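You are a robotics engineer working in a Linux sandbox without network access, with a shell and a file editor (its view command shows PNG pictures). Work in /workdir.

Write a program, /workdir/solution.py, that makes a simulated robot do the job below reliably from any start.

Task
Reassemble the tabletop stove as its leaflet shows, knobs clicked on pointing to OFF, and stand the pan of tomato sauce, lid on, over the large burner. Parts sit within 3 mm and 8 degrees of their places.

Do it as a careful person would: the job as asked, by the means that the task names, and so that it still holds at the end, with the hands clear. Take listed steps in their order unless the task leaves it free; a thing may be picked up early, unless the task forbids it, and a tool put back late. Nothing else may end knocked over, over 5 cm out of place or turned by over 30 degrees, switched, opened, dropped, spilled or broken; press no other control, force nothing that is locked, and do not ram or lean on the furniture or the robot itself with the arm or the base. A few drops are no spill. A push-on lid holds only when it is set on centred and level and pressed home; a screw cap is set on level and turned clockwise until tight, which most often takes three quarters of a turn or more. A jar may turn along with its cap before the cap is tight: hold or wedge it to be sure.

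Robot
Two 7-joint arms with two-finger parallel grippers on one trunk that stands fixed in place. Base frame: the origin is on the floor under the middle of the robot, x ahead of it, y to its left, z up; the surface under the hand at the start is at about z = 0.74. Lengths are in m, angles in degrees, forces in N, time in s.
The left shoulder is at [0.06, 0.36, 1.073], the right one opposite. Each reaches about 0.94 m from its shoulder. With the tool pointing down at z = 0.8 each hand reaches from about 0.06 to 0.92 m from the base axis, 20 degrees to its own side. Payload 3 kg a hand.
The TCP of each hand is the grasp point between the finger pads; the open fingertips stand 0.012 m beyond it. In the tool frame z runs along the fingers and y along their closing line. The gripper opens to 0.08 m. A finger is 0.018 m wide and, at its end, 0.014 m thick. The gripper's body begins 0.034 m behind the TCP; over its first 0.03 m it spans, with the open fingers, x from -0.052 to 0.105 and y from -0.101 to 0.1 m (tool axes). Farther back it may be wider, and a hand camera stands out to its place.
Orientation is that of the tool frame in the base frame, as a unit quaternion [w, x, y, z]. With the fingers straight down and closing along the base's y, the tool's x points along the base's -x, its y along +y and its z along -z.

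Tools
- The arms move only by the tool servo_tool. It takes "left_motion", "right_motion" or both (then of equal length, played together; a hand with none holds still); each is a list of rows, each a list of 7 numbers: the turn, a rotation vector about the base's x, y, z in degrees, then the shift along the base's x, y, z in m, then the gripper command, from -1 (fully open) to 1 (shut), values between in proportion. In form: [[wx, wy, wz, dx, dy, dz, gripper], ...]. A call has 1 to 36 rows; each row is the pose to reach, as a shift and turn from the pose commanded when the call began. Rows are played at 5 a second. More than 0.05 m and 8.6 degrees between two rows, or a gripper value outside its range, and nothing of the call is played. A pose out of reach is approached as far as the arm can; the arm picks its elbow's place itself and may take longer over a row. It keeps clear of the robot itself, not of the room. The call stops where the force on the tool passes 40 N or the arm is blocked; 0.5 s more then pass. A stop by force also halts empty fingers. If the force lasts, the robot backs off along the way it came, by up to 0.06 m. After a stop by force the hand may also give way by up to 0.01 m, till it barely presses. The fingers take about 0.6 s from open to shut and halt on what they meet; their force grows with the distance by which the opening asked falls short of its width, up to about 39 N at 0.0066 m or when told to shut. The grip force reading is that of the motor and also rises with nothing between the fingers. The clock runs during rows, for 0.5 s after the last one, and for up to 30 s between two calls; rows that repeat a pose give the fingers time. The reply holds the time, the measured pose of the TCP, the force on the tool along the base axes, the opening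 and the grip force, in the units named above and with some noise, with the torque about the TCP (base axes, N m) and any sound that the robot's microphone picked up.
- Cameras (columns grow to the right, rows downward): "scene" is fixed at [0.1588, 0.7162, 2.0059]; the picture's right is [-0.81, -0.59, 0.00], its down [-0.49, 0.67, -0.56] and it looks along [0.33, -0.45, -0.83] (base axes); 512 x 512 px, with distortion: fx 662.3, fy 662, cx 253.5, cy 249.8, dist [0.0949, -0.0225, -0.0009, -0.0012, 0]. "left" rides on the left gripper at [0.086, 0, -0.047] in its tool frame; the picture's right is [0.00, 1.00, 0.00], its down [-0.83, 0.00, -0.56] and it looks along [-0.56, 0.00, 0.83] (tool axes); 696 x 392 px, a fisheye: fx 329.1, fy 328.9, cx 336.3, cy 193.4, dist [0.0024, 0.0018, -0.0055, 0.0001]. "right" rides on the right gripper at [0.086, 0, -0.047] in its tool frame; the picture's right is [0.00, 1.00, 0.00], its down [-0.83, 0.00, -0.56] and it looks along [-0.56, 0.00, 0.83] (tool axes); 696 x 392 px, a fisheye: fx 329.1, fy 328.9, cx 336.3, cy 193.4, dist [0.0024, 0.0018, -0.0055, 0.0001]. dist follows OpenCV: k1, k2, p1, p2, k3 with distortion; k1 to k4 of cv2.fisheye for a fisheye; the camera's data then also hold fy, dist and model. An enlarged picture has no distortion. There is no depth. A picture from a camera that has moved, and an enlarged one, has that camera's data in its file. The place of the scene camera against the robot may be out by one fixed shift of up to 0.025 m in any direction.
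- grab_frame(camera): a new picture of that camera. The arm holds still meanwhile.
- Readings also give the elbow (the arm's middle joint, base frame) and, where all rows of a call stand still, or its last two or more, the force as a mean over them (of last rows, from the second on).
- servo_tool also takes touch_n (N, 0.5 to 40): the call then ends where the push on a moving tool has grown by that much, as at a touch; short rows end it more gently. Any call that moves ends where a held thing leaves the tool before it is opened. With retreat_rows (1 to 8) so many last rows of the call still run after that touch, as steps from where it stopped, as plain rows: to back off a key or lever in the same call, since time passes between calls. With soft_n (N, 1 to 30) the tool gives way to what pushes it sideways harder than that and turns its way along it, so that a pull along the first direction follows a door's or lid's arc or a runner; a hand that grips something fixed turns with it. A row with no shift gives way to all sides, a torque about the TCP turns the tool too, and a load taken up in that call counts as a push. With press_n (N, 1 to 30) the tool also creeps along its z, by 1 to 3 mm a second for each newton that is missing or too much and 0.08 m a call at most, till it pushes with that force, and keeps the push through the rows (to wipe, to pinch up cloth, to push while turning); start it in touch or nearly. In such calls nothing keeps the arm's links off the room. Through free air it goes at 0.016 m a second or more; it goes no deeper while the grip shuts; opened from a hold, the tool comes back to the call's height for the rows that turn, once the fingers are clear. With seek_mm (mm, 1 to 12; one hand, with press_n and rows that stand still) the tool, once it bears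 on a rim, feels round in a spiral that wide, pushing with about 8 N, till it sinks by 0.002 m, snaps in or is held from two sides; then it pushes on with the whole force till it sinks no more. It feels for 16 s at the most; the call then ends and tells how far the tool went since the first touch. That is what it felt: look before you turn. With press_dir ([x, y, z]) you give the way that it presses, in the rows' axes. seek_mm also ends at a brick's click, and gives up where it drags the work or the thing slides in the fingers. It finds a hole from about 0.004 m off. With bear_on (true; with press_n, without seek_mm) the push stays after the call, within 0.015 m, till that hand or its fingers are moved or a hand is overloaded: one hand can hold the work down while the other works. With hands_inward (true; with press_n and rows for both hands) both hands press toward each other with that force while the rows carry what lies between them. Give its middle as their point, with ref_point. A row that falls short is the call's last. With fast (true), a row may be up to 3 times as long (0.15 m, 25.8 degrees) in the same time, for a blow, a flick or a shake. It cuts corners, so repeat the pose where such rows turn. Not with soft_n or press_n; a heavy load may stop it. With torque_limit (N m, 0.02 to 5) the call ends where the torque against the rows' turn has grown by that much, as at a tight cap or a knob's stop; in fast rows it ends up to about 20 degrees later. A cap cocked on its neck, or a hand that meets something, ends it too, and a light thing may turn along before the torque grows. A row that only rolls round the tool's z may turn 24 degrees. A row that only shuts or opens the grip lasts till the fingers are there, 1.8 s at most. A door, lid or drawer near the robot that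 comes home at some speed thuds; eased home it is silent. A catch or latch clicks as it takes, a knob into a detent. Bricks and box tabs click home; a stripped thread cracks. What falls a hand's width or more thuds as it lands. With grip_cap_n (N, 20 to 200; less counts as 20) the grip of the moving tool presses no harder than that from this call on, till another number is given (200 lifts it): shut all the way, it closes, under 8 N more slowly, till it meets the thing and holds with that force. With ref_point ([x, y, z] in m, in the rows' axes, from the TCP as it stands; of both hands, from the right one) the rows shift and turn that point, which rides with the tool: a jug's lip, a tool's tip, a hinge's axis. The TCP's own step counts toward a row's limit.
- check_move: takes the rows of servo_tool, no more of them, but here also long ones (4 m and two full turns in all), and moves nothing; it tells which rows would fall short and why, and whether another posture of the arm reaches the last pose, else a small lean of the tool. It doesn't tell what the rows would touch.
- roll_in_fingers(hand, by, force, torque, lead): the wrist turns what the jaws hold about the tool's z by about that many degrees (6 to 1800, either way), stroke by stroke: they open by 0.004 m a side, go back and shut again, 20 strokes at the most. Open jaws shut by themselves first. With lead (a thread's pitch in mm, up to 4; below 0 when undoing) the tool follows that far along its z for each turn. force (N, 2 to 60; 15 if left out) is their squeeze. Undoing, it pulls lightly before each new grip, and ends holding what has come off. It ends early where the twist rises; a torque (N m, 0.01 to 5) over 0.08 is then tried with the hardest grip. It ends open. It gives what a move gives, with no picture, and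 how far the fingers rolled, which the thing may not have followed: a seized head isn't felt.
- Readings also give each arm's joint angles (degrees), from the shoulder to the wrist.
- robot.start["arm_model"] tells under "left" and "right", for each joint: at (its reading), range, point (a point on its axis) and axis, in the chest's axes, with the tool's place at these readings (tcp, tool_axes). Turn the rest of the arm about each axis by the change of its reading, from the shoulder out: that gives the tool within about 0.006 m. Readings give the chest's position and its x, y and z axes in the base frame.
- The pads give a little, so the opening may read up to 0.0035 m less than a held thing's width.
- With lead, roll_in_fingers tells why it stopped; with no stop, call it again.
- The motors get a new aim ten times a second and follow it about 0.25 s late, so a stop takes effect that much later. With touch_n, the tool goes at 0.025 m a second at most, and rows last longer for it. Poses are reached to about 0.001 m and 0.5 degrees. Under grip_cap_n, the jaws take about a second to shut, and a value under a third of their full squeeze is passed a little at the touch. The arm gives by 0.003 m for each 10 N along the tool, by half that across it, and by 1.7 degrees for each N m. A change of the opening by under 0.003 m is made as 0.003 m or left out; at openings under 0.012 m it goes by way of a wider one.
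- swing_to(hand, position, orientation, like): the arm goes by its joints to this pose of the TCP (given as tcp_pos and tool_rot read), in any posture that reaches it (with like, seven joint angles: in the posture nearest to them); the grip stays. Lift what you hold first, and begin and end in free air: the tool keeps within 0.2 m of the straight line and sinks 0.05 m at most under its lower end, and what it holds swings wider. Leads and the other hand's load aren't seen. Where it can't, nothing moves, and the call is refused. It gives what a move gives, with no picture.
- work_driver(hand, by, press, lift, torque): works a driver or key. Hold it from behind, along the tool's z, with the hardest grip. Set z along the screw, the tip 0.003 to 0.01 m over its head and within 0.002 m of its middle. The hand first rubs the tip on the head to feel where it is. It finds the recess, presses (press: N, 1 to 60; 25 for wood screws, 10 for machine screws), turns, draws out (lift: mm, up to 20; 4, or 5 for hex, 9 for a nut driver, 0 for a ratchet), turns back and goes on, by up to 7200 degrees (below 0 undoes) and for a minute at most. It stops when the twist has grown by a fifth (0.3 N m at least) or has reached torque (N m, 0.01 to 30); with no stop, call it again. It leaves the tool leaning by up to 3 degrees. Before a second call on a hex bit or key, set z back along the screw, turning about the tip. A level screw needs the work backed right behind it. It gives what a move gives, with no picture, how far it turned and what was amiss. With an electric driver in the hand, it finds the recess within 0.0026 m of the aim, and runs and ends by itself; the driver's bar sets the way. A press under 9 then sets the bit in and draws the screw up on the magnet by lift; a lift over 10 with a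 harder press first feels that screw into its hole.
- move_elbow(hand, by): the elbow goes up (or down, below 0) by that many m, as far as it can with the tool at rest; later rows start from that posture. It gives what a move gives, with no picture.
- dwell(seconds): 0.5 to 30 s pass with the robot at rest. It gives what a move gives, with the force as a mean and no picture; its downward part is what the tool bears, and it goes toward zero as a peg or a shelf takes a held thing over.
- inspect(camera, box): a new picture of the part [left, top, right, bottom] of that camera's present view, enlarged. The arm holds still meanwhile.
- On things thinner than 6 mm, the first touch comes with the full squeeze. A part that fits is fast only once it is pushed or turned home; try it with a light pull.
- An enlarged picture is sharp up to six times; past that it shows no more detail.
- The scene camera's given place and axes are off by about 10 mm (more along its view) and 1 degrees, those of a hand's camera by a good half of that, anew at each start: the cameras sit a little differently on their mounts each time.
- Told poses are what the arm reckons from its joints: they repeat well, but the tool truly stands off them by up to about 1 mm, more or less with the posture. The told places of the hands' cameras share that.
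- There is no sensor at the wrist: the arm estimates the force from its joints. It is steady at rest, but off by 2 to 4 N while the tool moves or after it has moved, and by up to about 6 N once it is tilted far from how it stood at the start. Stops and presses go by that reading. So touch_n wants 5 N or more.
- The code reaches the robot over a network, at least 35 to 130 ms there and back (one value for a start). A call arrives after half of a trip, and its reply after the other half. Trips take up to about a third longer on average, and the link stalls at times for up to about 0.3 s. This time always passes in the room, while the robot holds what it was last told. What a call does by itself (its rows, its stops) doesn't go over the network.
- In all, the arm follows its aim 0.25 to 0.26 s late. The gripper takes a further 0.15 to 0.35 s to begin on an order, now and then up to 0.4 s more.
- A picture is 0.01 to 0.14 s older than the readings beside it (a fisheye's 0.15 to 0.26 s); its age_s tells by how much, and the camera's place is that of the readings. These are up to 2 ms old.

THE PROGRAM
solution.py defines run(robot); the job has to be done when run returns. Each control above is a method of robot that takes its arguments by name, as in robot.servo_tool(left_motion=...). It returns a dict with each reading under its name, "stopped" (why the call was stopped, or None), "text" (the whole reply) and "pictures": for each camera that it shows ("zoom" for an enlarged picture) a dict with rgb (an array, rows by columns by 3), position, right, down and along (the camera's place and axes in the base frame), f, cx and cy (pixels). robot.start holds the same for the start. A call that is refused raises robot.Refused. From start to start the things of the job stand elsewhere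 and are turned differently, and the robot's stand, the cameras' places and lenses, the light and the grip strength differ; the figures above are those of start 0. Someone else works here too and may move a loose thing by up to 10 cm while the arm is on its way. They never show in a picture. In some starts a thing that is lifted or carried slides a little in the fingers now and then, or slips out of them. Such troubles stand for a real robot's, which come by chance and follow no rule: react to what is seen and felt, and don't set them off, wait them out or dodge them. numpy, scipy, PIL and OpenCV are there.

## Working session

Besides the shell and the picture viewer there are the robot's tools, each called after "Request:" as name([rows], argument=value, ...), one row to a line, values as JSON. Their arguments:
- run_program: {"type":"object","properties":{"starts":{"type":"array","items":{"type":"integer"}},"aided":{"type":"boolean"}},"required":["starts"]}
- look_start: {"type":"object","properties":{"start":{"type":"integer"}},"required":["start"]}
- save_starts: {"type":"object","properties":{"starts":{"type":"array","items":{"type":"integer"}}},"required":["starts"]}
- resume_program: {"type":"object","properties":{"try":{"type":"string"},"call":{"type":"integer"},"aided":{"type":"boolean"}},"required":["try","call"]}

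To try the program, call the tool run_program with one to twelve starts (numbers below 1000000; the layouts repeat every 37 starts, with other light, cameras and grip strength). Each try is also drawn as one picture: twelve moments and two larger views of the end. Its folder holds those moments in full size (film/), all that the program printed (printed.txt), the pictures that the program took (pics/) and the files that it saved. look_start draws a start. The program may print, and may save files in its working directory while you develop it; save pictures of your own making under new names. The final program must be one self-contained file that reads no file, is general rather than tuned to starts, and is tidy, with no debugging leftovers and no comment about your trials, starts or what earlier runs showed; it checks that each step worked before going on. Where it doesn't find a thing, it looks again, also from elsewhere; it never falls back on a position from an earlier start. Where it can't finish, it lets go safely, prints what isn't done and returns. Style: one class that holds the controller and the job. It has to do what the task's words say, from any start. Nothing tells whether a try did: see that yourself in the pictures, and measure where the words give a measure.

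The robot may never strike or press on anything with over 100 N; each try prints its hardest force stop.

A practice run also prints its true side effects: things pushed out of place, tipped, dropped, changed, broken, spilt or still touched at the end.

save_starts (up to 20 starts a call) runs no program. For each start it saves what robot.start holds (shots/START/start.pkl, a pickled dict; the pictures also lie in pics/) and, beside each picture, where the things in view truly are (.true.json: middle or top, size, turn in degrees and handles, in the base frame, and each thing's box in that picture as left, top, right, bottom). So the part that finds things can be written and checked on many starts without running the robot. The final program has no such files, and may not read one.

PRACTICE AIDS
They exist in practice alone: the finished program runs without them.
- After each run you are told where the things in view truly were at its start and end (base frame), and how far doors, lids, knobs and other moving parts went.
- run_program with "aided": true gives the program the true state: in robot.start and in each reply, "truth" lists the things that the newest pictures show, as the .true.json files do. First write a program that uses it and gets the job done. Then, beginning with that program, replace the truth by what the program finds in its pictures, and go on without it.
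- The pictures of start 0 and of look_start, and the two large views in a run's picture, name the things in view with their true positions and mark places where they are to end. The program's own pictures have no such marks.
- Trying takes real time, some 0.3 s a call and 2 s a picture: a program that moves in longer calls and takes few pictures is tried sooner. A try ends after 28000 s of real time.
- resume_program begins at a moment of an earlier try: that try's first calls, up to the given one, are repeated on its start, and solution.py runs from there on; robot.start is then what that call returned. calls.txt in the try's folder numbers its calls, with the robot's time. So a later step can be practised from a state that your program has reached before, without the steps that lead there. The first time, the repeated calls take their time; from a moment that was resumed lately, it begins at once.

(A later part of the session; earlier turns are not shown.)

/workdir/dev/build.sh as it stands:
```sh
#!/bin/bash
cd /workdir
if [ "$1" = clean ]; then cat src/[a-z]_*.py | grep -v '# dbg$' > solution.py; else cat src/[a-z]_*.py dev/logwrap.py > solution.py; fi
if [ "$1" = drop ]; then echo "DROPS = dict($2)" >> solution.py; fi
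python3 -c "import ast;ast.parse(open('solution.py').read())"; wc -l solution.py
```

```bash
cd /workdir; cat src/e_plan.py; sed -n 1,260p src/f_job.py
```

```text
# ---------------------------------------------------------------- choosing grips

HOVER = 0.07
FINGER_PLAY = 8 * MM  # how much wider than a part the fingers come down
FROM_TIP = frame(-9 * MM, 0, 12 * MM)  # the hand's frame as seen from the fingertips' lower edge when it leans
LITTLE_CARE = 0.25
PITCHES = (-8, -4, 0, 4, 8, 12, 16, 20, 25, 30, 35, 40)
SIDELONG = (64, 67, 70)  # pitches from which the hand can also take a part that lies on its side


def grips(width, low, yaws=(0,), cost=0.0, pitches=PITCHES, at=(0, 0), stiff=1.0, lead=0):
    """Ways to hold a part: the hand's poses in the part's frame, and what each costs.

    The fingers close on a width at a spot given by radius and bearing, their lowest corner low above
    the part's underside. The stiffer the grip, the less the hand likes to lean; when it does, it
    bears on the part up to lead nearer to that corner. These lengths are in mm.
    """
    yaw, pitch = (np.ravel(values) for values in np.meshgrid(yaws, pitches))
    lean = np.sin(np.radians(pitch))
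    tip = frame(at[0] * MM, 0, (low + (9 - lead * abs(lean)) * abs(lean)) * MM, yaw, pitch)
    return Record(width=width * MM, poses=frame(yaw=at[1]) @ tip @ frame(-lead * MM * lean, 0, 12 * MM),
                  cost=cost + stiff * ((pitch - 3) / 25) ** 2)


def crown_grips(r):
    """Best is a grip that shows the fork to the camera, and none may pinch the fork itself."""
    beside = np.arange(-50, 51, 10)
    return [grips(2 * r, 2, beside), grips(2 * r, 2, beside + 180, cost=6), grips(2 * r, 7, np.arange(0, 360, 10), cost=12),
            grips(2 * r, 1.5, np.arange(125, 236, 5), cost=10, pitches=(28, 31, 34, 37), lead=-6)]


GRIPS = {
    "tube": [grips(14, 14.5, lead=10), grips(14, 17, (0, 180), cost=12, at=(5, 0)), grips(14, 12, cost=30, pitches=SIDELONG)],
    **{f"{size} crown": crown_grips(r) for size, (r, _) in SIZES.items()},
    **{f"{size} cap": [grips(2 * r, 1.5, stiff=2, lead=10), grips(2 * r, 4, cost=8)] for size, (r, _) in SIZES.items()},
    "knob": [grips(11.2, 15.2, (0, 180)), grips(28.5, 15.2, (-90, 90), cost=3),
             grips(31.8, 2.5, np.arange(0, 360, 15), cost=30, pitches=SIDELONG)],
    "stand": [grips(6, 40.5, (180,), at=(40, 45)), grips(6, 40.5, cost=0.5, pitches=(*PITCHES, 50, 60, 70), at=(40, 45))],
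    "pan": [grips(20, 16, pitches=(33,), at=(92, 0), stiff=0)],
    "lid": [grips(27.5, 23)],
}


def effort(hand, poses, width, maps):
    """What it costs to have the open hand at these poses, infinite where it cannot be, and its yaw there."""
    arm, lifted = posture(hand, poses), posture(hand, raised(poses, HOVER))
    slack = np.minimum(arm.slack, lifted.slack)
    able = (slack > 0) & (abs(arm.yaw - lifted.yaw) < 1)
    able[able] = clearance(maps, frame(*arm.wrist[able].T), skin([ring(45, (-45, 0))], 0.02)) > 0
    corners = skin(hand_shape(width + FINGER_PLAY), 0.02)
    able[able] = (apply(poses[able], corners)[..., 2] > TABLE - 1.5 * MM + 6 * MM * (corners[:, 2] > 0.03)).all(1)
    room = clearance(maps, poses[able], skin(hand_shape(width + FINGER_PLAY), 4 * MM))
    sight = clearance(maps, poses[able], np.linspace(MOUNT[:3, 3], (-0.035, 0, 0.01), 12))
    cost = np.full(slack.shape, np.inf)
    cost[able] = np.where(room > 0, 3 * MM / (room + 1e-9), np.inf) + 1.5 * (sight == 0)
    return cost + np.maximum(2 - slack, 0) ** 2 / 3, arm.yaw


def load_points(kind, hold, gap):
    """Points that cover a hand and the part that it holds."""
    return np.vstack([skin(hand_shape(gap), 6 * MM), apply(hold, skin(SHAPES[kind], 6 * MM))])


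def plan_carry(kind, origin, target, maps, care=1.0):
    """The best way to take a part from one pose to another in one grip: the hand and its two poses.

    The less care the target calls for, the less it matters how good the grip is.
    """
    turns = frame(yaw=np.arange(0, 360, SYMMETRY.get(kind, 10)))
    options = []
    for hand, ways in product(HANDS, GRIPS[kind]):
        takes, puts = (pose @ turns @ ways.poses[:, None] for pose in (origin, target))
        (take, take_yaw), (put, put_yaw) = (effort(hand, poses, ways.width, maps) for poses in (takes, puts))
        cost = care * ways.cost[:, None, None] + take[:, :, None] + put[:, None] + abs(take_yaw[:, :, None] - put_yaw[:, None]) / 200
        cost += norm(target[:3, 3] - origin[:3, 3])
        for way, i, j in zip(*np.unravel_index(np.argsort(cost, None)[:4], cost.shape)):
            options.append(Record(cost=cost[way, i, j], hand=hand, width=ways.width, take=takes[way, i], put=puts[way, j],
                                  origin=origin, target=target, turn=turns[j] @ inv(turns[i])))
    for option in sorted((option for option in options if option.cost < np.inf), key=lambda option: option.cost):
        ends = [stance_for(option.hand, raised(pose, 0.03)) for pose in (option.take, option.put)]
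        if best_route(option.hand, *ends, maps, load_points(kind, inv(option.take) @ origin, option.width)).reachable:
            return option
    return Record(cost=np.inf)


def roomy(kind, poses, maps):
    """Those of the poses in which a part has plenty of room round it."""
    return poses[clearance(maps, raised(poses, 0.013), skin(SHAPES[kind], 6 * MM)) == MARGINS[-1]]


def table_spots(kind, yaw, origin, maps):
    """Spots on the table for a part: at its origin, and some free ones that are handy for the arms."""
    grid = frame(*np.meshgrid(np.arange(0.4, 0.8, 0.02), np.arange(-0.5, 0.45, 0.02)), TABLE, yaw).reshape(-1, 4, 4)
    spots, handy = [np.r_[origin[:2, 3], TABLE]], (0.42, origin[1, 3] / 2, TABLE)
    for spot in sorted(roomy(kind, grid, maps)[:, :3, 3], key=lambda spot: norm(spot - handy)):
        if len(spots) < 6 and norm(spots - spot, axis=1).min() > 0.12:
            spots.append(spot)
    return spots


def plan_stopover(kind, origin, target, spots, maps):
    """The best carry to one of the spots from where one more carry gets the part to its target."""
    best = Record(cost=np.inf)
    for spot in spots:
        second = plan_carry(kind, spot, target, maps)
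        if second.cost < best.cost:
            first = plan_carry(kind, origin, spot, maps, LITTLE_CARE)
            if first.cost + second.cost < best.cost:
                best = Record(**{**vars(first), "cost": first.cost + second.cost})
    return best


def best_push(poses, cost, results, maps):
    """The best of the runs of poses that shut fingers could follow, with the hand for it and its result."""
    options = []
    for hand in HANDS:
        own, yaw = effort(hand, poses, -FINGER_PLAY, maps)
        own = np.where(abs(np.diff(yaw)).max(1) < 90, own.max(1) + cost, np.inf)
        options.append(Record(cost=own.min(), hand=hand, poses=poses[own.argmin()], result=results[own.argmin()]))
    return min(options, key=lambda option: option.cost)


def plan_swing(pan, turn, maps, maps_with_pan):
    """The best way to push the pan's handle round by an angle."""
    side = np.sign(turn)
    radius, slant, pitch = (np.ravel(values) for values in np.meshgrid(
        np.arange(90, 165, 10) * MM, np.arange(-50, 51, 10), np.arange(1, 41, 3)))
    # The fingers' lowest edge passes 8 mm under the handle's top, 4 mm clear of its side.
    clear = (13 + 14 * abs(np.sin(np.radians(slant))) + 8 * np.tan(np.radians(pitch))) * MM
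    ways = frame(radius, -side * clear, 33 * MM, side * 90 + slant, pitch) @ FROM_TIP
    poses = pan @ frame(yaw=np.linspace(0, turn + 2 * side, 6)) @ ways[:, None]
    cost = 15 * (0.16 - radius) + abs(slant) / 40 + pitch / 50
    cost[clearance(maps_with_pan, raised(poses[:, 0], 8 * MM), skin(hand_shape(0), 4 * MM)) == 0] = np.inf
    return best_push(poses, cost, [pan @ frame(yaw=turn)] * len(poses), maps)


def plan_draw(pan, maps):
    """The best way to draw the pan nearer, the fingers hooked just inside its rim and well above the sauce."""
    bearings = np.arange(120, 241, 15)
    toward = frame(*pan[:3, 3], bearings)
    poses = toward[:, None] @ frame(np.linspace(45, 100, 6) * MM, 0, 35 * MM, 0, 20) @ FROM_TIP
    results = toward @ frame(39 * MM) @ inv(toward) @ pan
    free = clearance(maps, results, skin(SHAPES["pan"], 6 * MM)) > 0
    return best_push(poses, np.where(free, abs(bearings - 180) / 60, np.inf), results, maps)


def plan_push(pan, maps, maps_with_pan):
    """The way to push the pan so that a hand can take it by its handle, if it needs that and there is one."""
    turns, (ways,) = np.arange(-60, 61, 3), GRIPS["pan"]
    poses = pan @ frame(yaw=turns) @ ways.poses[0]
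    cost = np.min([effort(hand, poses, ways.width, maps)[0] for hand in HANDS], 0) + abs(turns) / 60 + 0.8 * (turns != 0)
    best = turns[cost.argmin()] if cost.min() < np.inf else 0
    plans = [plan_swing(pan, turn, maps, maps_with_pan) for turn in (best, 0.7 * best, 0.4 * best) if abs(turn) >= 3]
    if cost[turns == 0] == np.inf:
        plans.append(plan_draw(pan, maps))
    return next((plan for plan in plans if plan.cost < np.inf), None)


# ---------------------------------------------------------------- the job

PARKED = {"left": (0.55, 0.58, 1.07), "right": (0.55, -0.56, 1.07)}
PLAIN_JOINTS = [0, 0, 0, 120, 0, 60, 0]
LOOKOUTS = {"right": [(0.5, -0.12), (0.76, -0.12), (0.73, -0.4), (0.44, -0.42)],
            "left": [(0.46, 0.3), (0.74, 0.38), (0.76, 0.1)]}
LOOKOUT_HEIGHT = 0.99
# Views of the stove for the left hand: y of the point looked at, distance, and the hand's yaw and pitch.
STOVE_VIEWS = ((-0.07, 0.22, -20, 0), (0.12, 0.2, 30, 20), (0.07, 0.22, 55, 0),
               (0.12, 0.2, -100, 0), (0.0, 0.22, -190, 12), (0.07, 0.32, -110, 0))
# Shifts in mm along the hand's x and y, and turns, with which to try a part that catches on a rim.
NUDGES = ((0, 0, 0), (0, 0, 0), (0.7, 0, 2), (-0.7, 0, -2), (0, 0.7, -2), (0, -0.7, 2), (1, 1, 0), (-1, -1, 0), (1, -1, 0), (-1, 1, 0))
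OPEN = 0.08
KIT = [*["tube"] * 3, *(f"{size} {name}" for name in ("crown", "cap") for size in SIZES), *["knob"] * 3, *["stand"] * 3, "pan", "lid"]
HANDLE_BEARING = 110  # of the pan on the stove, as the leaflet draws it
PAN_SEAT = 52  # mm over the stove's top
STOPOVER_COST = 1.0
TRIES = 14  # how many moves a step may take
ARM_GIVE = 0.3 * MM  # for each newton


class Trouble(Exception):
    """A step did not work out."""


def on_table(part):
    return part.pose is not None and part.pose[2, 3] < TABLE + 4 * MM and tilt_of(part.pose) < 4


def astray(part):
    """Tell whether a loose part lies askew or on top of something."""
    return part.pose is not None and not (part.place or on_table(part) or part.kind == "pan")


def target_of(place):
    return place.base.pose @ place.pose


def unfilled(steps):
    """The empty places of the first step that has any."""
    return next((empty for step in steps if (empty := [place for place in step if not place.part])), [])


class StoveJob:
    """Drives the two arms through the steps of the leaflet."""

    def __init__(self, robot):
        self.robot = robot
        self.readings = dict(robot.start)
        self.grip = {hand: OPEN for hand in HANDS}
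        self.mount = {hand: MOUNT for hand in HANDS}
        self.stove = Record(kind="stove", pose=None, place=None)
        self.parts = [Record(kind=kind, pose=None, place=None, losses=0) for kind in KIT]
        self.steps = []  # the places of each step that has been begun
        self.clutter = np.zeros(MAP_SHAPE)
        self.hand = "right"
        self.held = None
        self.mishap = None  # where a part may lie that has fallen or does not sit right
        self.sounds = ""
        self.surveyed = False
        self.setbacks = 0

    # ------------------------------------------------------------ moving the working hand

    def pose(self, hand=None):
        hand = hand or self.hand
        w, x, y, z = self.readings[f"{hand}_tool_rot"]
        pose = frame(*self.readings[f"{hand}_tcp_pos"])
        pose[:3, :3] = Rotation.from_quat([x, y, z, w]).as_matrix() * [-1, 1, -1]
        return pose

    def gap(self):
        return self.readings[f"{self.hand}_finger_gap"]

    def use(self, hand):
        """Go on with this empty hand, once the other is parked and its own shoulder is not wound up."""
        other = HANDS[hand == "left"]
        if norm(self.pose(other)[:3, 3] - PARKED[other]) > 0.02:
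            self.hand = other
            self.travel(frame(*PARKED[other]))
        self.hand = hand
        if abs(self.readings[f"{hand}_joint angles"][2]) > 60:
            self.travel(frame(*LOOKOUTS[hand][0], 1.08))
            log("unwind", self.readings[f"{hand}_joint angles"])  # dbg
            self.readings.update(self.call(self.robot.swing_to, hand=hand, position=self.readings[f"{hand}_tcp_pos"],
                                           orientation=self.readings[f"{hand}_tool_rot"], like=PLAIN_JOINTS))
            log("    to", self.readings[f"{hand}_joint angles"])  # dbg

    def call(self, control, **arguments):
        try:
            return control(**arguments)
        except self.robot.Refused as refusal:
            raise Trouble(f"the robot refused: {refusal}") from refusal

    def play(self, poses, **guards):
        """Play one row for each pose, and feel whether a held part is still there. Gives why the rows were stopped."""
        start = self.pose()
        command = float(np.clip(1 - 2 * self.grip[self.hand] / OPEN, -1, 1))
        turns = Rotation.from_matrix(poses[:, :3, :3] @ start[:3, :3].T).as_rotvec(degrees=True)
        rows = [[*row, command] for row in np.c_[turns, poses[:, :3, 3] - start[:3, 3]].tolist()]
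        reply = self.call(self.robot.servo_tool, **{f"{self.hand}_motion": rows}, **guards)
        self.readings.update(reply)
        self.sounds += str(reply.get("heard", ""))
        if reply["stopped"] or reply.get("heard"): log("   !", str(reply["stopped"]).split(": ")[-1][:45], reply.get("heard"))  # dbg
        if self.held and (self.gap() < self.held.gap - 3 * MM or "left the tool" in str(reply["stopped"])):
            lost, self.held = self.held, None
            before, after = start @ lost.pose, self.pose() @ lost.pose
            self.mishap = after[:3, 3] + np.clip((before - after)[:3, 3], -0.05, 0.05)
            raise Trouble(f"the {lost.part.kind} slipped out of the fingers")
        return reply["stopped"]

    def follow(self, leg, pace=1.0, rest=0):
        """Move through a run of stances, easing in and out, then rest for some rows."""
        slack = posture(self.hand, frame_of(leg)).slack
        if slack.min() < min(LEAST_SLACK, slack[0] - 0.1):
            raise Trouble(f"the {self.hand} arm cannot reach where it should go")
        steps = np.diff(leg, axis=0)
        rows = np.maximum(norm(steps[:, :3], axis=1) / 0.045, norm(steps[:, 3:], axis=1) / 7) * 1.3 / pace
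        rows = np.r_[0, np.cumsum(rows + 1e-9)]
        for start, end in pairwise(np.linspace(0, rows[-1], int(rows[-1] // 30) + 2)):
            time = np.linspace(0, 1, int(end - start) + 2)[1:]
            reached = start + (end - start) * np.r_[time - 0.3 * np.sin(2 * np.pi * time) / (2 * np.pi), np.ones(rest)]
            stances = np.column_stack([np.interp(reached, rows, column) for column in leg.T])
            stopped = self.play(frame_of(stances))
            miss = twist_of(inv(frame_of(stances[-1])) @ self.pose())
            if norm(miss[:3]) > 3 * MM: log("   miss", (miss[:3] / MM).round(1), np.degrees(miss[3:]).round(1))  # dbg
            if max(norm(miss[:3]) / (5 * MM), norm(miss[3:]) / np.radians(3)) > (1 if stopped else 3):
                raise Trouble(f"the {self.hand} arm was held up on its way")

    def move(self, pose, pace=1.0, rest=0):
        """Move straight to a pose nearby."""
        start, goal = stance_of(self.pose()), stance_of(pose)
        goal[3] = start[3] + wrap(goal[3] - start[3])
        self.follow(np.array([start, goal]), pace, rest)

    def travel(self, pose, pace=1.0, rest=0):
        """Bring the hand, with what it holds, to a pose by a way that is clear."""
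        points = skin(hand_shape(max(self.gap(), self.grip[self.hand])), 6 * MM)
        if self.held:
            points = load_points(self.held.part.kind, self.held.pose, self.gap())
        ends = [stance_for(self.hand, end) for end in (self.pose(), pose)]
        route = best_route(self.hand, *ends, self.obstacles(), points)
        legs = [leg for leg in route.legs if abs(leg[-1] - leg[0]).max() > 3 * MM] or route.legs[-1:]
        for leg in legs:
            self.follow(leg, pace, rest if leg is legs[-1] else 0)

    def lower(self, pose, step, touch, press=0.0):
        """Sink to a pose, lining up over it first, and press that far past it for a moment.

        A touch ends the move. Gives how far above the pose the hand has stayed.
        """
        up = way_out(pose)
        start, goal, way = stance_of(self.pose()), stance_of(pose), np.r_[up, 0, 0, 0]
        free = self.readings[f"{self.hand}_contact_force"][2]  # dbg
        goal[3] = start[3] + wrap(goal[3] - start[3])
        height = (start - goal) @ way
        count = int(np.clip((height + press) / step + 1, 3, 34))
        stances = goal + np.outer(np.r_[np.linspace(height, -press, count + 1)[1:], -press], way)
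        stances[0] += (start - goal - height * way) / 2
        touched = self.play(frame_of(stances), touch_n=touch)
        short = (self.pose() - pose)[:3, 3] @ up
        log("   short", round(short / MM, 1), "off", ((self.pose() - pose)[:2, 3] / MM).round(1), "push", round(self.readings[f"{self.hand}_contact_force"][2] - free, 1))  # dbg
        if not touched and short + press > 2 * MM:
            self.play(np.tile(raised(self.pose(), short + press - 0.5 * MM, up), (2, 1, 1)))
        return short

    def set_grip(self, gap):
        self.grip[self.hand] = gap
        self.play(np.tile(self.pose(), (3, 1, 1)))

    def scene(self, *without):
        """The shapes and poses of all things that stand somewhere."""
        return [(SHAPES[thing.kind], thing.pose) for thing in [self.stove, *self.parts]
                if thing.pose is not None and not any(thing is other for other in without)]

    def around(self, point, *without):
        """The things that may hide a point from a camera nearby."""
        return [(solids, pose) for solids, pose in self.scene(*without) if solids is STOVE or norm(pose[:3, 3] - point) < 0.22]

    def obstacles(self, *without):
        return relief(self.scene(*without), self.clutter)

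    # ------------------------------------------------------------ looking

    def look(self, points=None):
        """A picture from the hand's camera: its whole view, or enlarged round some points."""
        hand, pose = self.hand, self.pose()
        if points is None:
            picture = self.call(self.robot.grab_frame, camera=hand)["pictures"][hand]
        else:
            whole = view_of(self.robot.start["pictures"][hand], pose, self.mount[hand], 0)
            size = np.array(whole.image.shape[1::-1])
            pixels = np.clip(project(whole, points), 0, size)
            half = int(np.clip(np.ptp(pixels, axis=0).max() / 2 + 15, 58, size[1] // 2))
            middle = np.clip((pixels.min(0) + pixels.max(0)) / 2, half, size - half).astype(int)
            box = np.r_[middle - half, middle + half].tolist()
            picture = self.call(self.robot.inspect, camera=hand, box=box)["pictures"]["zoom"]
        return view_of(picture, pose, self.mount[hand], self.gap())

    def facing(self, point, distance, yaw, pitch=0.0):
        """The pose of the hand whose camera looks straight at a point."""
        turned = frame(yaw=yaw, pitch=pitch)
        return frame(*point - apply(turned @ self.mount[self.hand], np.array([0, 0, distance]))) @ turned

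    def look_from(self, pose):
        self.grip[self.hand] = OPEN
        self.travel(pose, rest=2)
        return self.look()

    def views_round(self, point):
        """Views of a spot and what lies round it, from three sides."""
        self.grip[self.hand] = OPEN
        poses = np.array([self.facing(point, 0.27, yaw, pitch) for yaw in range(-180, 180, 15) for pitch in (-15, 0, 20, 40)])
        cost, yaws = effort(self.hand, poses, OPEN, self.obstacles())
        sights, views = (poses @ self.mount[self.hand])[:, :3, 2], []
        cost += tilt_of(poses) / 15
        if cost.min() == np.inf:
            raise Trouble(f"the {self.hand} camera cannot get near enough")
        for _ in range(3):
            best = (cost + abs(yaws - stance_for(self.hand, self.pose())[3]) / 100).argmin()
            self.travel(poses[best], rest=2)
            views.append(self.look(point + 0.16 * np.vstack([np.eye(3)[:2], -np.eye(3)[:2]])))
            cost += 30 * np.maximum(0.7 - norm(sights - sights[best], axis=1), 0)
        return views

    def lookouts(self, hand):
        """Poses from which a hand overlooks its side of the table; after each setback they are turned anew."""
        return [frame(*spot, LOOKOUT_HEIGHT, (0, 30, -30)[self.setbacks % 3]) for spot in LOOKOUTS[hand]]

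    def calibrate(self):
        """Measure how the hand's camera sits on its mount, and where the stove is, from views of the stove."""
        side = 1 if self.hand == "left" else -1
        views, fits = [], []
        for y, distance, yaw, pitch in STOVE_VIEWS:
            point = apply(self.stove.pose, np.array([-0.01, side * y, 0]))
            pose = self.facing(point, distance, side * yaw, pitch)
            if posture(self.hand, pose).slack > 0:
                self.travel(pose, rest=2)
                view = self.look(point + 0.12 * np.vstack([np.eye(3)[:2], -np.eye(3)[:2]]))
                found = fit_stove(view, self.stove.pose)
                if found.found > 0.55:
                    views.append(view)
                    fits.append(found)
        if len(views) < 4:
            raise Trouble(f"the {self.hand} camera cannot make out the stove")
        correction, pose, error = calibrate(views, fits)
        log(self.hand, "calibrated", show(pose), round(error, 2), [round(f.found, 2) for f in fits])  # dbg
        if error > 2:
            raise Trouble(f"the {self.hand} camera's views of the stove do not agree")
        self.mount[self.hand] = self.mount[self.hand] @ correction
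        self.stove.pose = frame(*stance_of(pose)[:4])

    def survey(self):
        """Find the stove, the loose parts and whatever else is on the table."""
        views = []
        for hand in sorted(HANDS, key=lambda hand: hand != self.hand):
            self.use(hand)
            own = [self.look_from(pose) for pose in self.lookouts(hand)]
```

```bash
cd /workdir; sed -n 260,737p src/f_job.py
```

```text
            own = [self.look_from(pose) for pose in self.lookouts(hand)]
            if all(mount is MOUNT for mount in self.mount.values()):
                self.stove.pose = spot_stove(own[0])
            if self.mount[hand] is MOUNT:
                self.calibrate()
            for view in own:
                view.camera = view.hand @ self.mount[hand]
            views += own
        for part in self.parts:
            if on_table(part):
                part.pose = None
        self.detect(views)
        self.clutter = clutter(views, self.scene())
        self.surveyed = True

    def missing(self):
        return [part for part in self.parts if part.pose is None and not (self.held and self.held.part is part)]

    def detect(self, views):
        """Look for the missing parts on the table."""
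        known, candidates = self.scene(), []
        for kind in {part.kind for part in self.missing()}:
            for score, spot in hints(views, kind, known, 2 + KIT.count(kind)):
                near = best_views(views, np.r_[spot, TABLE + LOOKS[kind][1] * MM], known)
                if near:
                    found = settle(near, kind, frame(*spot, TABLE), known)
                    candidates.append(Record(kind=kind, pose=found.pose, found=found.found, score=score * found.found ** 2))
        for candidate in sorted(candidates, key=lambda candidate: -candidate.score):
            wanted = [part for part in self.missing() if part.kind == candidate.kind]
            apart = all(norm(pose[:3, 3] - candidate.pose[:3, 3]) > 0.02 for _, pose in self.scene())
            if wanted and apart and candidate.found > 0.52 and candidate.score > LOOKS[candidate.kind][4]:
                wanted[0].pose = frame(*candidate.pose[:2, 3], TABLE, stance_of(candidate.pose)[3])
                self.clutter[cv2.dilate(footprints([(SHAPES[candidate.kind], candidate.pose)]), np.ones((21, 21))) > 0] = 0
                log("found", candidate.kind, show(candidate.pose), round(candidate.found, 2), round(candidate.score, 2))  # dbg

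    def notice(self, view):
        """Tell whether a loose part that the view should show has gone from its place."""
        for part in self.parts:
            if part.pose is not None and not part.place and norm(part.pose[:3, 3] - view.camera[:3, 3]) < 0.3:
                others = self.around(part.pose[:3, 3], part)
                if best_views([view], part.pose[:3, 3] + (0, 0, 0.01), others):
                    found = fit([view], SHAPES[part.kind], part.pose, others=others, reaches=(2.5, 1.5, 1))
                    if found.points > 40 and found.found < 0.4:
                        log("   gone", part.kind, found.points, round(found.found, 2))  # dbg
                        self.lose(part)
        return bool(self.missing())

    def lose(self, part):
        """Forget where a part is, and count all that was fitted over it as loose again."""
        for other in self.parts[KIT.index(part.kind):]:
            if other.place and norm((other.pose - part.pose)[:2, 3]) < 0.02:
                other.place.part, other.place = None, None
        if part.losses or not on_table(part):
            self.mishap = part.pose[:3, 3]
        part.pose, part.losses = None, part.losses + 1

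    def recover(self, views, point):
        """Look for the missing parts round a point, however they lie; those that are fitted last come first."""
        for part in self.missing()[::-1]:
            seats = [target_of(place) for step in self.steps for place in step
                     if place.kind == part.kind and not place.part and place.base.pose is not None]
            dump(self, views, part.kind, point)  # dbg
            found = locate(views, part.kind, point, self.scene(), [seat for seat in seats if norm(seat[:3, 3] - point) < 0.2])
            log("located", part.kind, show(found.pose), round(found.found, 2))  # dbg
            if found.found > least_found(part.kind):
                lowest = apply(found.pose, edges(SHAPES[part.kind])[0])[:, 2].min()
                part.pose = raised(found.pose, max(TABLE - lowest, 0))
                if on_table(part):
                    part.pose = frame(*part.pose[:2, 3], TABLE, stance_of(part.pose)[3])

    def examine(self, spot):
        """Look round a spot for the missing parts and, once there are none, for any that have been knocked out of place."""
        point = np.r_[spot[:2], TABLE + 0.04]
        self.use("left" if spot[1] > 0.15 else "right" if spot[1] < -0.15 else self.hand)
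        views = self.views_round(point)
        self.recover(views, point)
        for part in self.parts[::-1]:
            if not self.missing() and norm(part.pose[:2, 3] - point[:2]) < 0.17:
                found = fit(views, SHAPES[part.kind], part.pose, SEATED, self.around(part.pose[:3, 3], part))
                log("   still", part.kind, bool(part.place), ((found.pose - part.pose)[:3, 3] / MM).round(1), round(tilt_of(inv(part.pose) @ found.pose), 1), round(found.found, 2), found.points)  # dbg
                moved = found.found > 0.5 and norm((found.pose - part.pose)[:3, 3]) > 2.5 * MM
                if found.points > 100 and (moved or found.found < 0.3):
                    self.lose(part)
                    self.recover(views, point)

    def search(self):
        """Look for the missing parts: at a mishap, from where the hand is, from all the lookouts, and closely all over."""
        mishap, self.mishap = self.mishap, None
        if mishap is not None:
            self.examine(mishap)
        if not self.missing():
            return
        here = self.pose()
        stations = [(self.hand, raised(here, max(0.93 - here[2, 3], 0)))]
        for hand in sorted(HANDS, key=lambda hand: hand != self.hand):
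            stations += [(hand, pose) for pose in sorted(self.lookouts(hand), key=lambda pose: norm((pose - here)[:2, 3]))]
        views = []
        for hand, pose in stations:
            if self.missing():
                self.use(hand)
                views.append(self.look_from(pose))
                self.detect(views)
        for spot in sorted(product((0.52, 0.76), (-0.46, -0.22, 0.02, 0.26)), key=lambda spot: norm(spot - here[:2, 3])):
            if self.missing():
                self.examine(spot)
        self.mishap = mishap  # for another look, at what the missing parts may have knocked
        if self.missing():
            raise Trouble("cannot find the " + " and the ".join(part.kind for part in self.missing()))

    # ------------------------------------------------------------ handling a part

    def approach(self, part, hand, pose, gap):
        """Bring a hand over its pose at a part and see that the part is there. Gives the view."""
        self.use(hand)
        self.grip[hand] = gap
        self.travel(raised(pose, HOVER, way_out(pose)), rest=2)
        view, others = self.look(), self.around(part.pose[:3, 3], part)
        if self.notice(view):
            raise Trouble("something has been moved")
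        found = fit([view], SHAPES[part.kind], part.pose, others=others)
        turned = settle([view], part.kind, part.pose, others)
        if turned.found > found.found + 0.03:
            found = turned
        log("   above", show(found.pose), round(found.found, 2), found.points, "turned" if found is turned else "")  # dbg
        if found.found < least_found(part.kind) - 0.08:
            self.lose(part)
            raise Trouble(f"the {part.kind} is not where it was")
        part.pose = found.pose
        return view

    def take(self, part, plan):
        """Pick a part up. Gives False, and leaves it, if it turns out to stand otherwise than the plan has it."""
        solids, grasp = SHAPES[part.kind], inv(plan.origin) @ plan.take
        views = [self.approach(part, plan.hand, plan.take, plan.width + FINGER_PLAY)]
        if norm(twist_of(inv(plan.origin) @ part.pose)[3:]) > np.radians(8):
            return False
        others = self.around(part.pose[:3, 3], part)
        if self.lower(part.pose @ grasp, 5 * MM, 9) > 3 * MM:
            raise Trouble(f"the hand met something on its way down to the {part.kind}")
        views.append(self.look(apply(part.pose, skin(solids, 0.02))))
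        near = fit(views[1:], solids, part.pose, others=others)
        if near.points > 40 and near.found < 0.5:
            self.lose(part)
            raise Trouble(f"the {part.kind} is not between the fingers")
        part.pose = fit(views, solids, part.pose, (2 * MM, 2 * MM, 2 * MM, 0.3, 0.3, 5), others).pose
        log("   close", show(part.pose), round(near.found, 2), near.points, "off", (twist_of(inv(self.pose()) @ part.pose @ grasp)[:3] / MM).round(1))  # dbg
        if norm((part.pose @ grasp - self.pose())[:3, 3]) > 0.8 * MM:
            self.move(part.pose @ grasp)
        hold = inv(self.pose()) @ part.pose
        hold[1, 3] = inv(grasp)[1, 3]
        self.set_grip(0)
        log("   gap", self.gap(), "of", plan.width)  # dbg
        if abs(self.gap() - plan.width) > 4 * MM:
            raise Trouble(f"the fingers did not close on the {part.kind}")
        self.held = Record(part=part, pose=hold, gap=self.gap(), origin=part.pose, pace=0.45 if part.kind == "pan" else 0.9,
                           pitches=(-12, max(45, stance_of(plan.put)[4])))
        part.pose = None
        self.move(raised(self.pose(), 0.02), self.held.pace / 3)
        return True

    def look_at_load(self, *also):
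        """Look at the held part, and at some points near it, and measure how it sits in the fingers."""
        solids = SHAPES[self.held.part.kind]
        view = self.look(np.vstack([apply(self.pose() @ self.held.pose, skin(solids, 0.02)), *also]))
        found = fit_held(view, solids, self.held.pose)
        change = twist_of(inv(view.hand) @ found.pose @ inv(self.held.pose)); log("   hold", (change[:3] / MM).round(1), np.degrees(change[3:]).round(1), round(found.found, 2), found.points)  # dbg
        if found.found > 0.45:
            self.held.pose = inv(view.hand) @ found.pose
        view.fingers = view.fingers + placed(solids, self.held.pose)
        return view

    def marks(self, place):
        return apply(place.base.pose, skin(place.marks, 0.02))

    def measure_base(self, place, views):
        """Measure where the thing stands that a place is on, if the views show enough of it."""
        base, target = place.base, target_of(place)
        others = self.around(target[:3, 3], base)
        found = fit(views, place.marks, base.pose, (2 * MM, 2 * MM, 1 * MM, 0.05, 0.05, 0.2), others, pivot=target)
        log("   base", ((found.pose @ place.pose - target)[:3, 3] / MM).round(1), round(found.found, 2), found.points)  # dbg
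        if found.points < 60:
            return
        if found.found < 0.35:
            raise Trouble(f"the place for the {place.kind} is not where it was")
        for part in self.parts:
            if part.place and base is self.stove:
                part.pose = found.pose @ inv(base.pose) @ part.pose
        base.pose = found.pose

    def hand_for(self, target):
        """The pose of the hand that has the held part at a target, and level as far as the hand may lean."""
        yaw, pitch = stance_of(target @ inv(self.held.pose))[3:5]
        turned = frame(yaw=yaw, pitch=np.clip(pitch, *self.held.pitches))
        return frame(*target[:3, 3] - apply(turned, self.held.pose[:3, 3])) @ turned

    def let_go(self):
        """Open the fingers a little and rise clear of what was between them."""
        if self.held:
            self.held.part.pose, self.held = self.pose() @ self.held.pose, None
        self.set_grip(self.gap() + FINGER_PLAY)
        self.move(raised(self.pose(), 0.02, way_out(self.pose())), 0.2)
        self.move(raised(self.pose(), HOVER - 0.02), rest=2)

    def set_down(self, spot):
        """Stand the held part on a free spot and let go."""
        part = self.held.part
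        self.travel(raised(self.hand_for(spot), 0.015), self.held.pace, rest=2)
        self.look_at_load()
        self.move(raised(self.hand_for(spot), 0.01), self.held.pace / 3)
        if self.lower(self.hand_for(spot), 1.5 * MM, 9, 1.5 * MM) > 7 * MM:
            self.clutter[footprints([(SHAPES[part.kind], spot)]) > 0] = CLUTTER_HEIGHT
            raise Trouble(f"something is in the way of the {part.kind}")
        self.let_go()
        part.pose = frame(*part.pose[:2, 3], spot[2, 3], stance_of(part.pose)[3])

    def slide_in(self, place):
        """Lower the held part into its place; if it catches on a rim, ease off and try beside it."""
        height = place.depth + 4 * MM
        for *shift, turn in NUDGES:
            goal = self.hand_for(target_of(place) @ frame(yaw=turn))
            goal[:2, 3] += unit(goal[:2, :2].T).T @ shift * MM
            if tilt_of(goal @ self.held.pose) > 5:
                raise Trouble(f"the {place.kind} has swivelled between the fingers")
            self.move(raised(goal, height), 0.2)
            short = self.lower(goal, 1.5 * MM, 12, 1 * MM)
            if short < (3 if place.kind == "knob" else 1.4) * MM:
                return goal
            height = short + 2 * MM
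            self.move(raised(self.pose(), 2 * MM), 0.2)
            self.look_at_load()
        raise Trouble(f"the {place.kind} does not go into its place")

    def click_on(self, goal):
        """Push the held knob home, no harder than it takes to hear it snap."""
        for force in (20, 26, 32):
            if "snap" not in self.sounds:
                self.lower(goal, 1.5 * MM, force, (force + 10) * ARM_GIVE)
        if "snap" not in self.sounds:
            raise Trouble("the knob does not click on")

    def put(self, place):
        """Set the held part into its place, let go, and count it as fitted if it is seen to sit right."""
        part, self.sounds = self.held.part, ""
        self.travel(raised(self.hand_for(target_of(place)), place.depth + 0.04), self.held.pace, rest=2)
        high = self.look_at_load(self.marks(place))
        self.measure_base(place, [high])
        self.move(raised(self.hand_for(target_of(place)), place.depth + 0.008), self.held.pace / 3, rest=2)
        low = self.look_at_load(self.marks(place))
        if place.base is self.stove:  # any other base is mostly hidden by now
            self.measure_base(place, [high, low])
        goal = self.slide_in(place)
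        if part.kind == "knob":
            self.click_on(goal)
        self.let_go()
        view = self.look(np.vstack([apply(part.pose, skin(SHAPES[part.kind], 0.02)), self.marks(place)]))
        if not self.sits_right(part, place, [view]):
            self.confirm(part, place)
        part.place, place.part = place, part

    def sits_right(self, part, place, views):
        """Measure where the views show a part, and tell whether that is in its place."""
        self.measure_base(place, views)
        target = target_of(place)
        found = fit(views, SHAPES[part.kind], target, SEATED, self.around(target[:3, 3], part))
        error = twist_of(inv(target) @ found.pose)
        log("   CHECK", part.kind, (error[:3] / MM).round(1), np.degrees(error[3:]).round(1), round(found.found, 2), found.points)  # dbg
        part.pose = found.pose
        return (found.found > 0.45 and norm(error[:3]) < 2.5 * MM and error[2] < 1.5 * MM
                and norm(error[3:5]) < np.radians(3) and abs(error[5]) < np.radians(5))

    def confirm(self, part, place):
        """Make sure, from three sides, that a part sits in its place."""
        if not self.sits_right(part, place, self.views_round(part.pose[:3, 3])):
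            self.lose(part)
            raise Trouble(f"the {part.kind} does not sit right")

    def push_pan(self, pan, plan):
        """Push the pan with shut fingers, and see where it has gone."""
        sweep, shift = inv(pan.pose) @ plan.poses, inv(pan.pose) @ plan.result
        log("push", show(pan.pose), "to", show(plan.result), round(plan.cost, 1))  # dbg
        self.approach(pan, plan.hand, plan.poses[0], 0)
        sweep = stance_for(self.hand, pan.pose @ sweep)
        if self.lower(frame_of(sweep[0]), 5 * MM, 9) > 3 * MM:
            raise Trouble("the hand met something on its way down to the pan")
        guess, pan.pose = pan.pose @ shift, None
        self.follow(sweep, 0.2)
        self.follow(np.array([sweep[-1], (sweep[-1] + sweep[-2]) / 2]), 0.2)
        self.move(raised(self.pose(), HOVER), 0.5, rest=2)
        found = settle([self.look()], "pan", guess, self.scene(), 0.02)
        log("   pushed", show(found.pose), "guess", show(guess), round(found.found, 2), found.points)  # dbg
        if found.found < 0.4:
            raise Trouble("the pan is not where it should be")
        pan.pose = found.pose

    # ------------------------------------------------------------ the steps

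    def leaflet(self):
        """The leaflet's steps one by one, each as the places that it fills.

        A place lies on a base and is known by marks on it; its part slides in over a depth.
        """
        def on_stove(kind, size, height, depth, yaw=0):
            x, marks = (SPINDLE_X, SPINDLES) if kind == "knob" else (BURNER_X, BURNERS)
            return Record(kind=kind, base=self.stove, marks=marks[size], depth=depth * MM, part=None,
                          pose=frame(x * MM, SIZES[size][1] * MM, height * MM, yaw))

        def on_part(kind, below, height, depth):
            return Record(kind=kind, base=below.part, marks=SHAPES[below.kind], depth=depth * MM, part=None, pose=frame(z=height * MM))

        yield (tubes := [on_stove("tube", size, 3.8, 12) for size in SIZES])
        crowns = [on_stove(f"{size} crown", size, 16, 18) for size in SIZES]
        for crown, tube in zip(crowns, tubes):
            crown.pose[:2, 3] = (crown.pose + inv(self.stove.pose) @ tube.part.pose)[:2, 3] / 2
        yield crowns
        yield [on_part(f"{size} cap", crown, 15, 4) for size, crown in zip(SIZES, crowns)]
        yield [on_stove("knob", size, 2, 12) for size in SIZES]
        yield [on_stove("stand", size, 0.3, 5) for size in SIZES]
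        yield [pan := on_stove("pan", "large", PAN_SEAT, 3, HANDLE_BEARING)]
        yield [on_part("lid", pan, 39.8, 5)]

    def free_spots(self, part, yaws, origin):
        """Where a part can stand for a while.

        That is on the table, and for the pan also over the middle burner. A small part that has fallen
        over is stood up on a corner of the stove, where the hand has room to lean.
        """
        maps = self.obstacles(part)
        spots = table_spots(part.kind, yaws[0], origin, maps)
        if part.kind == "pan":
            spots.append(apply(self.stove.pose, np.array([BURNER_X, 0, PAN_SEAT]) * MM))
        if part.kind in ("tube", "knob") and tilt_of(origin) > 45:
            spots = apply(self.stove.pose, np.array(list(product((-82, 82), (-197, 197), [0]))) * MM)
        return roomy(part.kind, np.array([frame(*spot, yaw) for spot in spots for yaw in yaws]), maps)

    def clear_away(self, parts):
        """Carry the first of these parts that a hand can take to another free spot. Tells whether there was one."""
        for part in parts:
            maps, yaws = self.obstacles(part), stance_of(np.array([self.stove.pose, part.pose]))[:, 3]
            if part.kind not in SYMMETRY:
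                yaws = [0]
            elif part.kind == "knob":
                yaws = np.arange(0, 360, 30)
            poses = [part.pose, upended(*SHAPES["tube"], part.pose)] if part.kind == "tube" else [part.pose]
            spots = [spot for spot in self.free_spots(part, yaws, part.pose) if astray(part) or norm((spot - part.pose)[:2, 3]) > 0.05]
            plans = [plan_carry(part.kind, pose, spot, maps, LITTLE_CARE) for pose, spot in product(poses, spots)]
            plan = min(plans, key=lambda plan: plan.cost, default=Record(cost=np.inf))
            log("clear", part.kind, show(part.pose), len(plans), round(plan.cost, 1))  # dbg
            if plan.cost < np.inf:
                log(f"{self.readings['time_s']:.0f}s", part.kind, show(part.pose), "->", "away", plan.hand, stance_of(plan.take)[3:].round(), stance_of(plan.put).round(3), round(plan.cost, 1))  # dbg
                part.pose = plan.origin
                self.carry(part, plan, None)
                return True
        return False

    def make_way(self, part):
        """Clear away a loose neighbour of a part that no hand can take."""
        distances = {norm((other.pose - part.pose)[:2, 3]): other for other in self.parts
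                     if other is not part and not other.place and other.kind != "pan"}
        if not self.clear_away([distances[key] for key in sorted(distances) if key < 0.13]):
            if astray(part):
                self.lose(part)
            raise Trouble(f"there is no way to carry the {part.kind}")

    def choose(self, places):
        """Which part to carry next, to which place (none for a stopover), and how."""
        parts = [part for part in self.parts if not part.place and any(part.kind == place.kind for place in places)]
        plans = np.full((len(parts), len(places)), Record(cost=np.inf))
        for i, part in enumerate(parts):
            maps = self.obstacles(part)
            for j, place in enumerate(places):
                if place.kind == part.kind:
                    plans[i, j] = plan_carry(part.kind, part.pose, target_of(place), maps)
        cost = np.array([[min(plan.cost, 20) + 100 * (part.kind != place.kind) for plan, place in zip(row, places)]
                         for row, part in zip(plans, parts)])
        i, j = min(zip(*linear_sum_assignment(cost)), key=lambda at: cost[at] + (getattr(plans[at], "hand", None) != self.hand))
        part, place, plan = parts[i], places[j], plans[i, j]
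        if plan.cost > 5:
            target = target_of(place)
            turns = (0, -15, -30) if part.kind == "pan" else (0, 45, -45) if "crown" in part.kind else (0,)
            spots = self.free_spots(part, np.add(turns, stance_of(target)[3]), part.pose)
            other = plan_stopover(part.kind, part.pose, target, spots, self.obstacles(part))
            if other.cost + STOPOVER_COST < plan.cost:
                place, plan = None, other
        if plan.cost < np.inf: log(f"{self.readings['time_s']:.0f}s", part.kind, show(part.pose), "->", "place" if place else "stopover", plan.hand, stance_of(plan.take)[3:].round(), stance_of(plan.put).round(3), round(plan.cost, 1))  # dbg
        return part, place, plan

    def free_hand(self):
        """After a setback: stand whatever is still held on a free spot, and rise clear."""
        if self.held:
            part, maps = self.held.part, self.obstacles()
            spots = self.free_spots(part, stance_of(self.held.origin)[3] + np.arange(0, 360, 15), self.held.origin)
            cost, yaw = effort(self.hand, spots @ inv(self.held.pose), self.gap(), maps)
            cost += abs(yaw - stance_for(self.hand, self.pose())[3]) / 200 + norm(spots[:, :3, 3] - self.pose()[:3, 3], axis=1)
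            self.move(raised(self.pose(), 0.02), 0.2)
            if cost.min(initial=np.inf) == np.inf:
                raise Trouble(f"there is nowhere to stand the {part.kind}")
            self.set_down(spots[cost.argmin()])
        elif self.pose()[2, 3] < LOOKOUT_HEIGHT - HOVER:
            self.let_go()

    def carry(self, part, plan, place):
        """Carry a part to a place, or to the plan's own target if there is none."""
        if place and part.kind == "pan":  # the pan will hide its burner
            self.use(plan.hand)
            self.travel(raised(plan.put, 0.02), rest=2)
            self.measure_base(place, [self.look(self.marks(place))])
        if not self.take(part, plan):
            return
        if not place:
            self.set_down(plan.target @ plan.turn)
            return
        place.pose = place.pose @ plan.turn
        self.put(place)
        if part.kind == "lid":
            self.confirm(place.base, place.base.place)

    def advance(self):
        """Make one move toward filling the places of the steps that have been begun."""
        if not self.surveyed:
            self.survey()
        self.search()
        strays = sorted(filter(astray, self.parts), key=lambda part: -apply(part.pose, skin(SHAPES[part.kind], 0.02))[:, 2].max())
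        if strays:
            if not self.clear_away(strays):
                self.make_way(strays[0])
            return
        places, pan = unfilled(self.steps), self.parts[KIT.index("pan")]
        if places[0].kind == "pan" and on_table(pan) and (plan := plan_push(pan.pose, self.obstacles(pan), self.obstacles())):
            self.push_pan(pan, plan)
            return
        part, place, plan = self.choose(places)
        if plan.cost < np.inf:
            self.carry(part, plan, place)
        else:
            self.make_way(part)

    def complete(self, step):
        """Fill the places of a step, and first any of an earlier step that have become empty."""
        self.steps.append(step)
        troubled = False
        for _ in range(TRIES):
            try:
                if troubled:
                    self.free_hand()
                troubled = False
                self.advance()
            except Trouble as trouble:
                log("TROUBLE", trouble)  # dbg
                print(f"Setback: {trouble}.")
                # A missing part explains a setback. Without one, the whole table is looked over again.
                self.surveyed &= bool(self.missing())
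                self.setbacks, troubled = self.setbacks + 1, True
            if not unfilled(self.steps):
                return True
        return False

    def withdraw(self):
        """Let go of whatever is still held where it has something to stand on, and park the hand."""
        with suppress(Trouble):
            self.free_hand()
        with suppress(Trouble):
            if self.held:
                self.lower(raised(self.pose(), TABLE - (self.pose() @ self.held.pose)[2, 3]), 5 * MM, 9)
                self.let_go()
        with suppress(Trouble):
            self.travel(frame(*PARKED[self.hand]))

    def run(self):
        for step in self.leaflet():
            if not self.complete(step):
                break
        self.withdraw()
        left = [part.kind for part in self.parts if not part.place]
        print(f"Not done. Still to be fitted: {', '.join(left)}." if left else "The stove is assembled and the lidded pan stands on it.")


def run(robot):
    StoveJob(robot).run()
```

```bash
cd /workdir; dev/build.sh; cat dev/logwrap.py; cat dev/sum.py; mkdir -p bak/v6_src; cp src/* bak/v6_src/
```

```text
1713 solution.py


# ---- development only: log of the calls
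_run = run
np.set_printoptions(suppress=True, precision=3, linewidth=200, legacy="1.25")
def show(p): return np.r_[p[:3,3]*1000,np.degrees(np.arctan2(p[1,0],p[0,0])),tilt_of(p)].round(1)
_calls = []
def log(*a):
    with open("dbg.txt", "a") as f: print(f"[{len(_calls)}]", *a, file=f)
def dump(job, views, kind, point):
    import pickle
    things=[(t.kind,t.pose) for t in [job.stove,*job.parts] if t.pose is not None]
    V=[{k:v for k,v in vars(w).items() if k not in("image","blurred","rgb")} for w in views]
    calls=[i+1 for i,c in enumerate(_calls) if c[0]=="inspect"][-len(views):]
    pickle.dump(dict(views=V,calls=calls,kind=kind,point=point,things=things),open(f"loc_{len(_calls)}_{kind.replace(' ','')}.pkl","wb"))
DROPS = {}
def run(robot):
    import pickle, traceback
    log = _calls
    import random
    rnd = random.Random(int(robot.start["left_tcp_pos"][0]*1e4)+int(robot.start["right_tcp_pos"][1]*1e4)); state = dict(held=None, drop=False, count=0)
    def inject(name, kw):
        held = job.held
        if name != "servo_tool" or not held or "touch_n" in kw: return None
        if state["held"] is not held:
            state.update(held=held, drop=rnd.random() < DROPS.get(held.part.kind.split()[-1], 0))
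        key = [k for k in kw if k.endswith("_motion")][0]; rows = kw[key]
        if not state["drop"] or np.hypot(*rows[-1][3:5]) < 0.08 or tilt_of(held.origin) > 4 or held.origin[2,3] > TABLE+0.004: return None
        state["drop"] = False
        k = rnd.randrange(0, max(1, min(7, len(rows) - 3))); opened = max(-1, 1 - 2 * (held.gap + 0.012) / OPEN)
        r = dict(robot.servo_tool(**{key: rows[:k] + [row[:6] + [opened] for row in (rows[k:] + rows[-1:] * 4)[:4]]}))
        r["stopped"] = "INJECTED the held thing left the tool"
        return r
    class Logged:
        start = robot.start
        Refused = robot.Refused
        def __getattr__(self, name):
            def call(**kw):
                try:
                    r = inject(name, kw) or getattr(robot, name)(**kw)
                except robot.Refused as e:
                    log.append((name, kw, {"refused": str(e)})); raise
                s = dict(r)
                s["pictures"] = {c: {k: v for k, v in p.items() if k != "rgb"} for c, p in r.get("pictures", {}).items()}
                log.append((name, kw, s))
                return r
            return call
    try:
        job = StoveJob(Logged()); job.run()
    except Exception:
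        import traceback
        with open('dbg.txt','a') as f: traceback.print_exc(file=f)
        print(traceback.format_exc()[-300:])
    finally:
        pickle.dump((robot.start, log), open("log.pkl", "wb"))
import sys,re,pickle,glob,numpy as np
for d in sys.argv[1:]:
    L=open(d+'/dbg.txt').read().split('\n'); st,log=pickle.load(open(d+'/log.pkl','rb'))
    ch=[l for l in L if 'CHECK' in l]
    v=[[float(x) for x in re.findall(r'-?\d+\.?\d*',l.split('CHECK')[1])] for l in ch]
    print('==',d,len(log),'calls; checks',len(ch),'max xy',max([round(np.hypot(*x[:2]),1) for x in v],default=0),'min found',min([x[6] for x in v],default=0),'jams',sum('short' in l and 3<float(l.split('short')[1].split()[0]) for l in L),'seeks',sum('seek_mm' in kw for _,kw,_ in log))
    for k,l in enumerate(L):
        if 'TROUBLE' in l or 'Error' in l or 'miss' in l: 
            i=int(l[1:].split(']')[0]) if l[0]=='[' else 0; x=''
            if 'slipped' in l:
                n,kw,r=log[i-1]; h=[q[:-7] for q in kw if q.endswith('_motion')][0]; x=f"at {np.round(r[h+'_tcp_pos'],2)} {r.get('heard','')}"
            print('  ',l[:110],x)
        if l.split(']')[-1].startswith(' found') and int(l[1:].split(']')[0])>50: print('     ',l[:90])
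        if 'hold' in l and '[' in l[5:]:
            x=[float(x) for x in re.findall(r'-?\d+\.?\d*',l.split('hold')[1])]
            if np.abs(x[:3]).max()>1.6 or np.abs(x[3:6]).max()>2.5 or x[6]<0.55: print('     ',l[:90])
```

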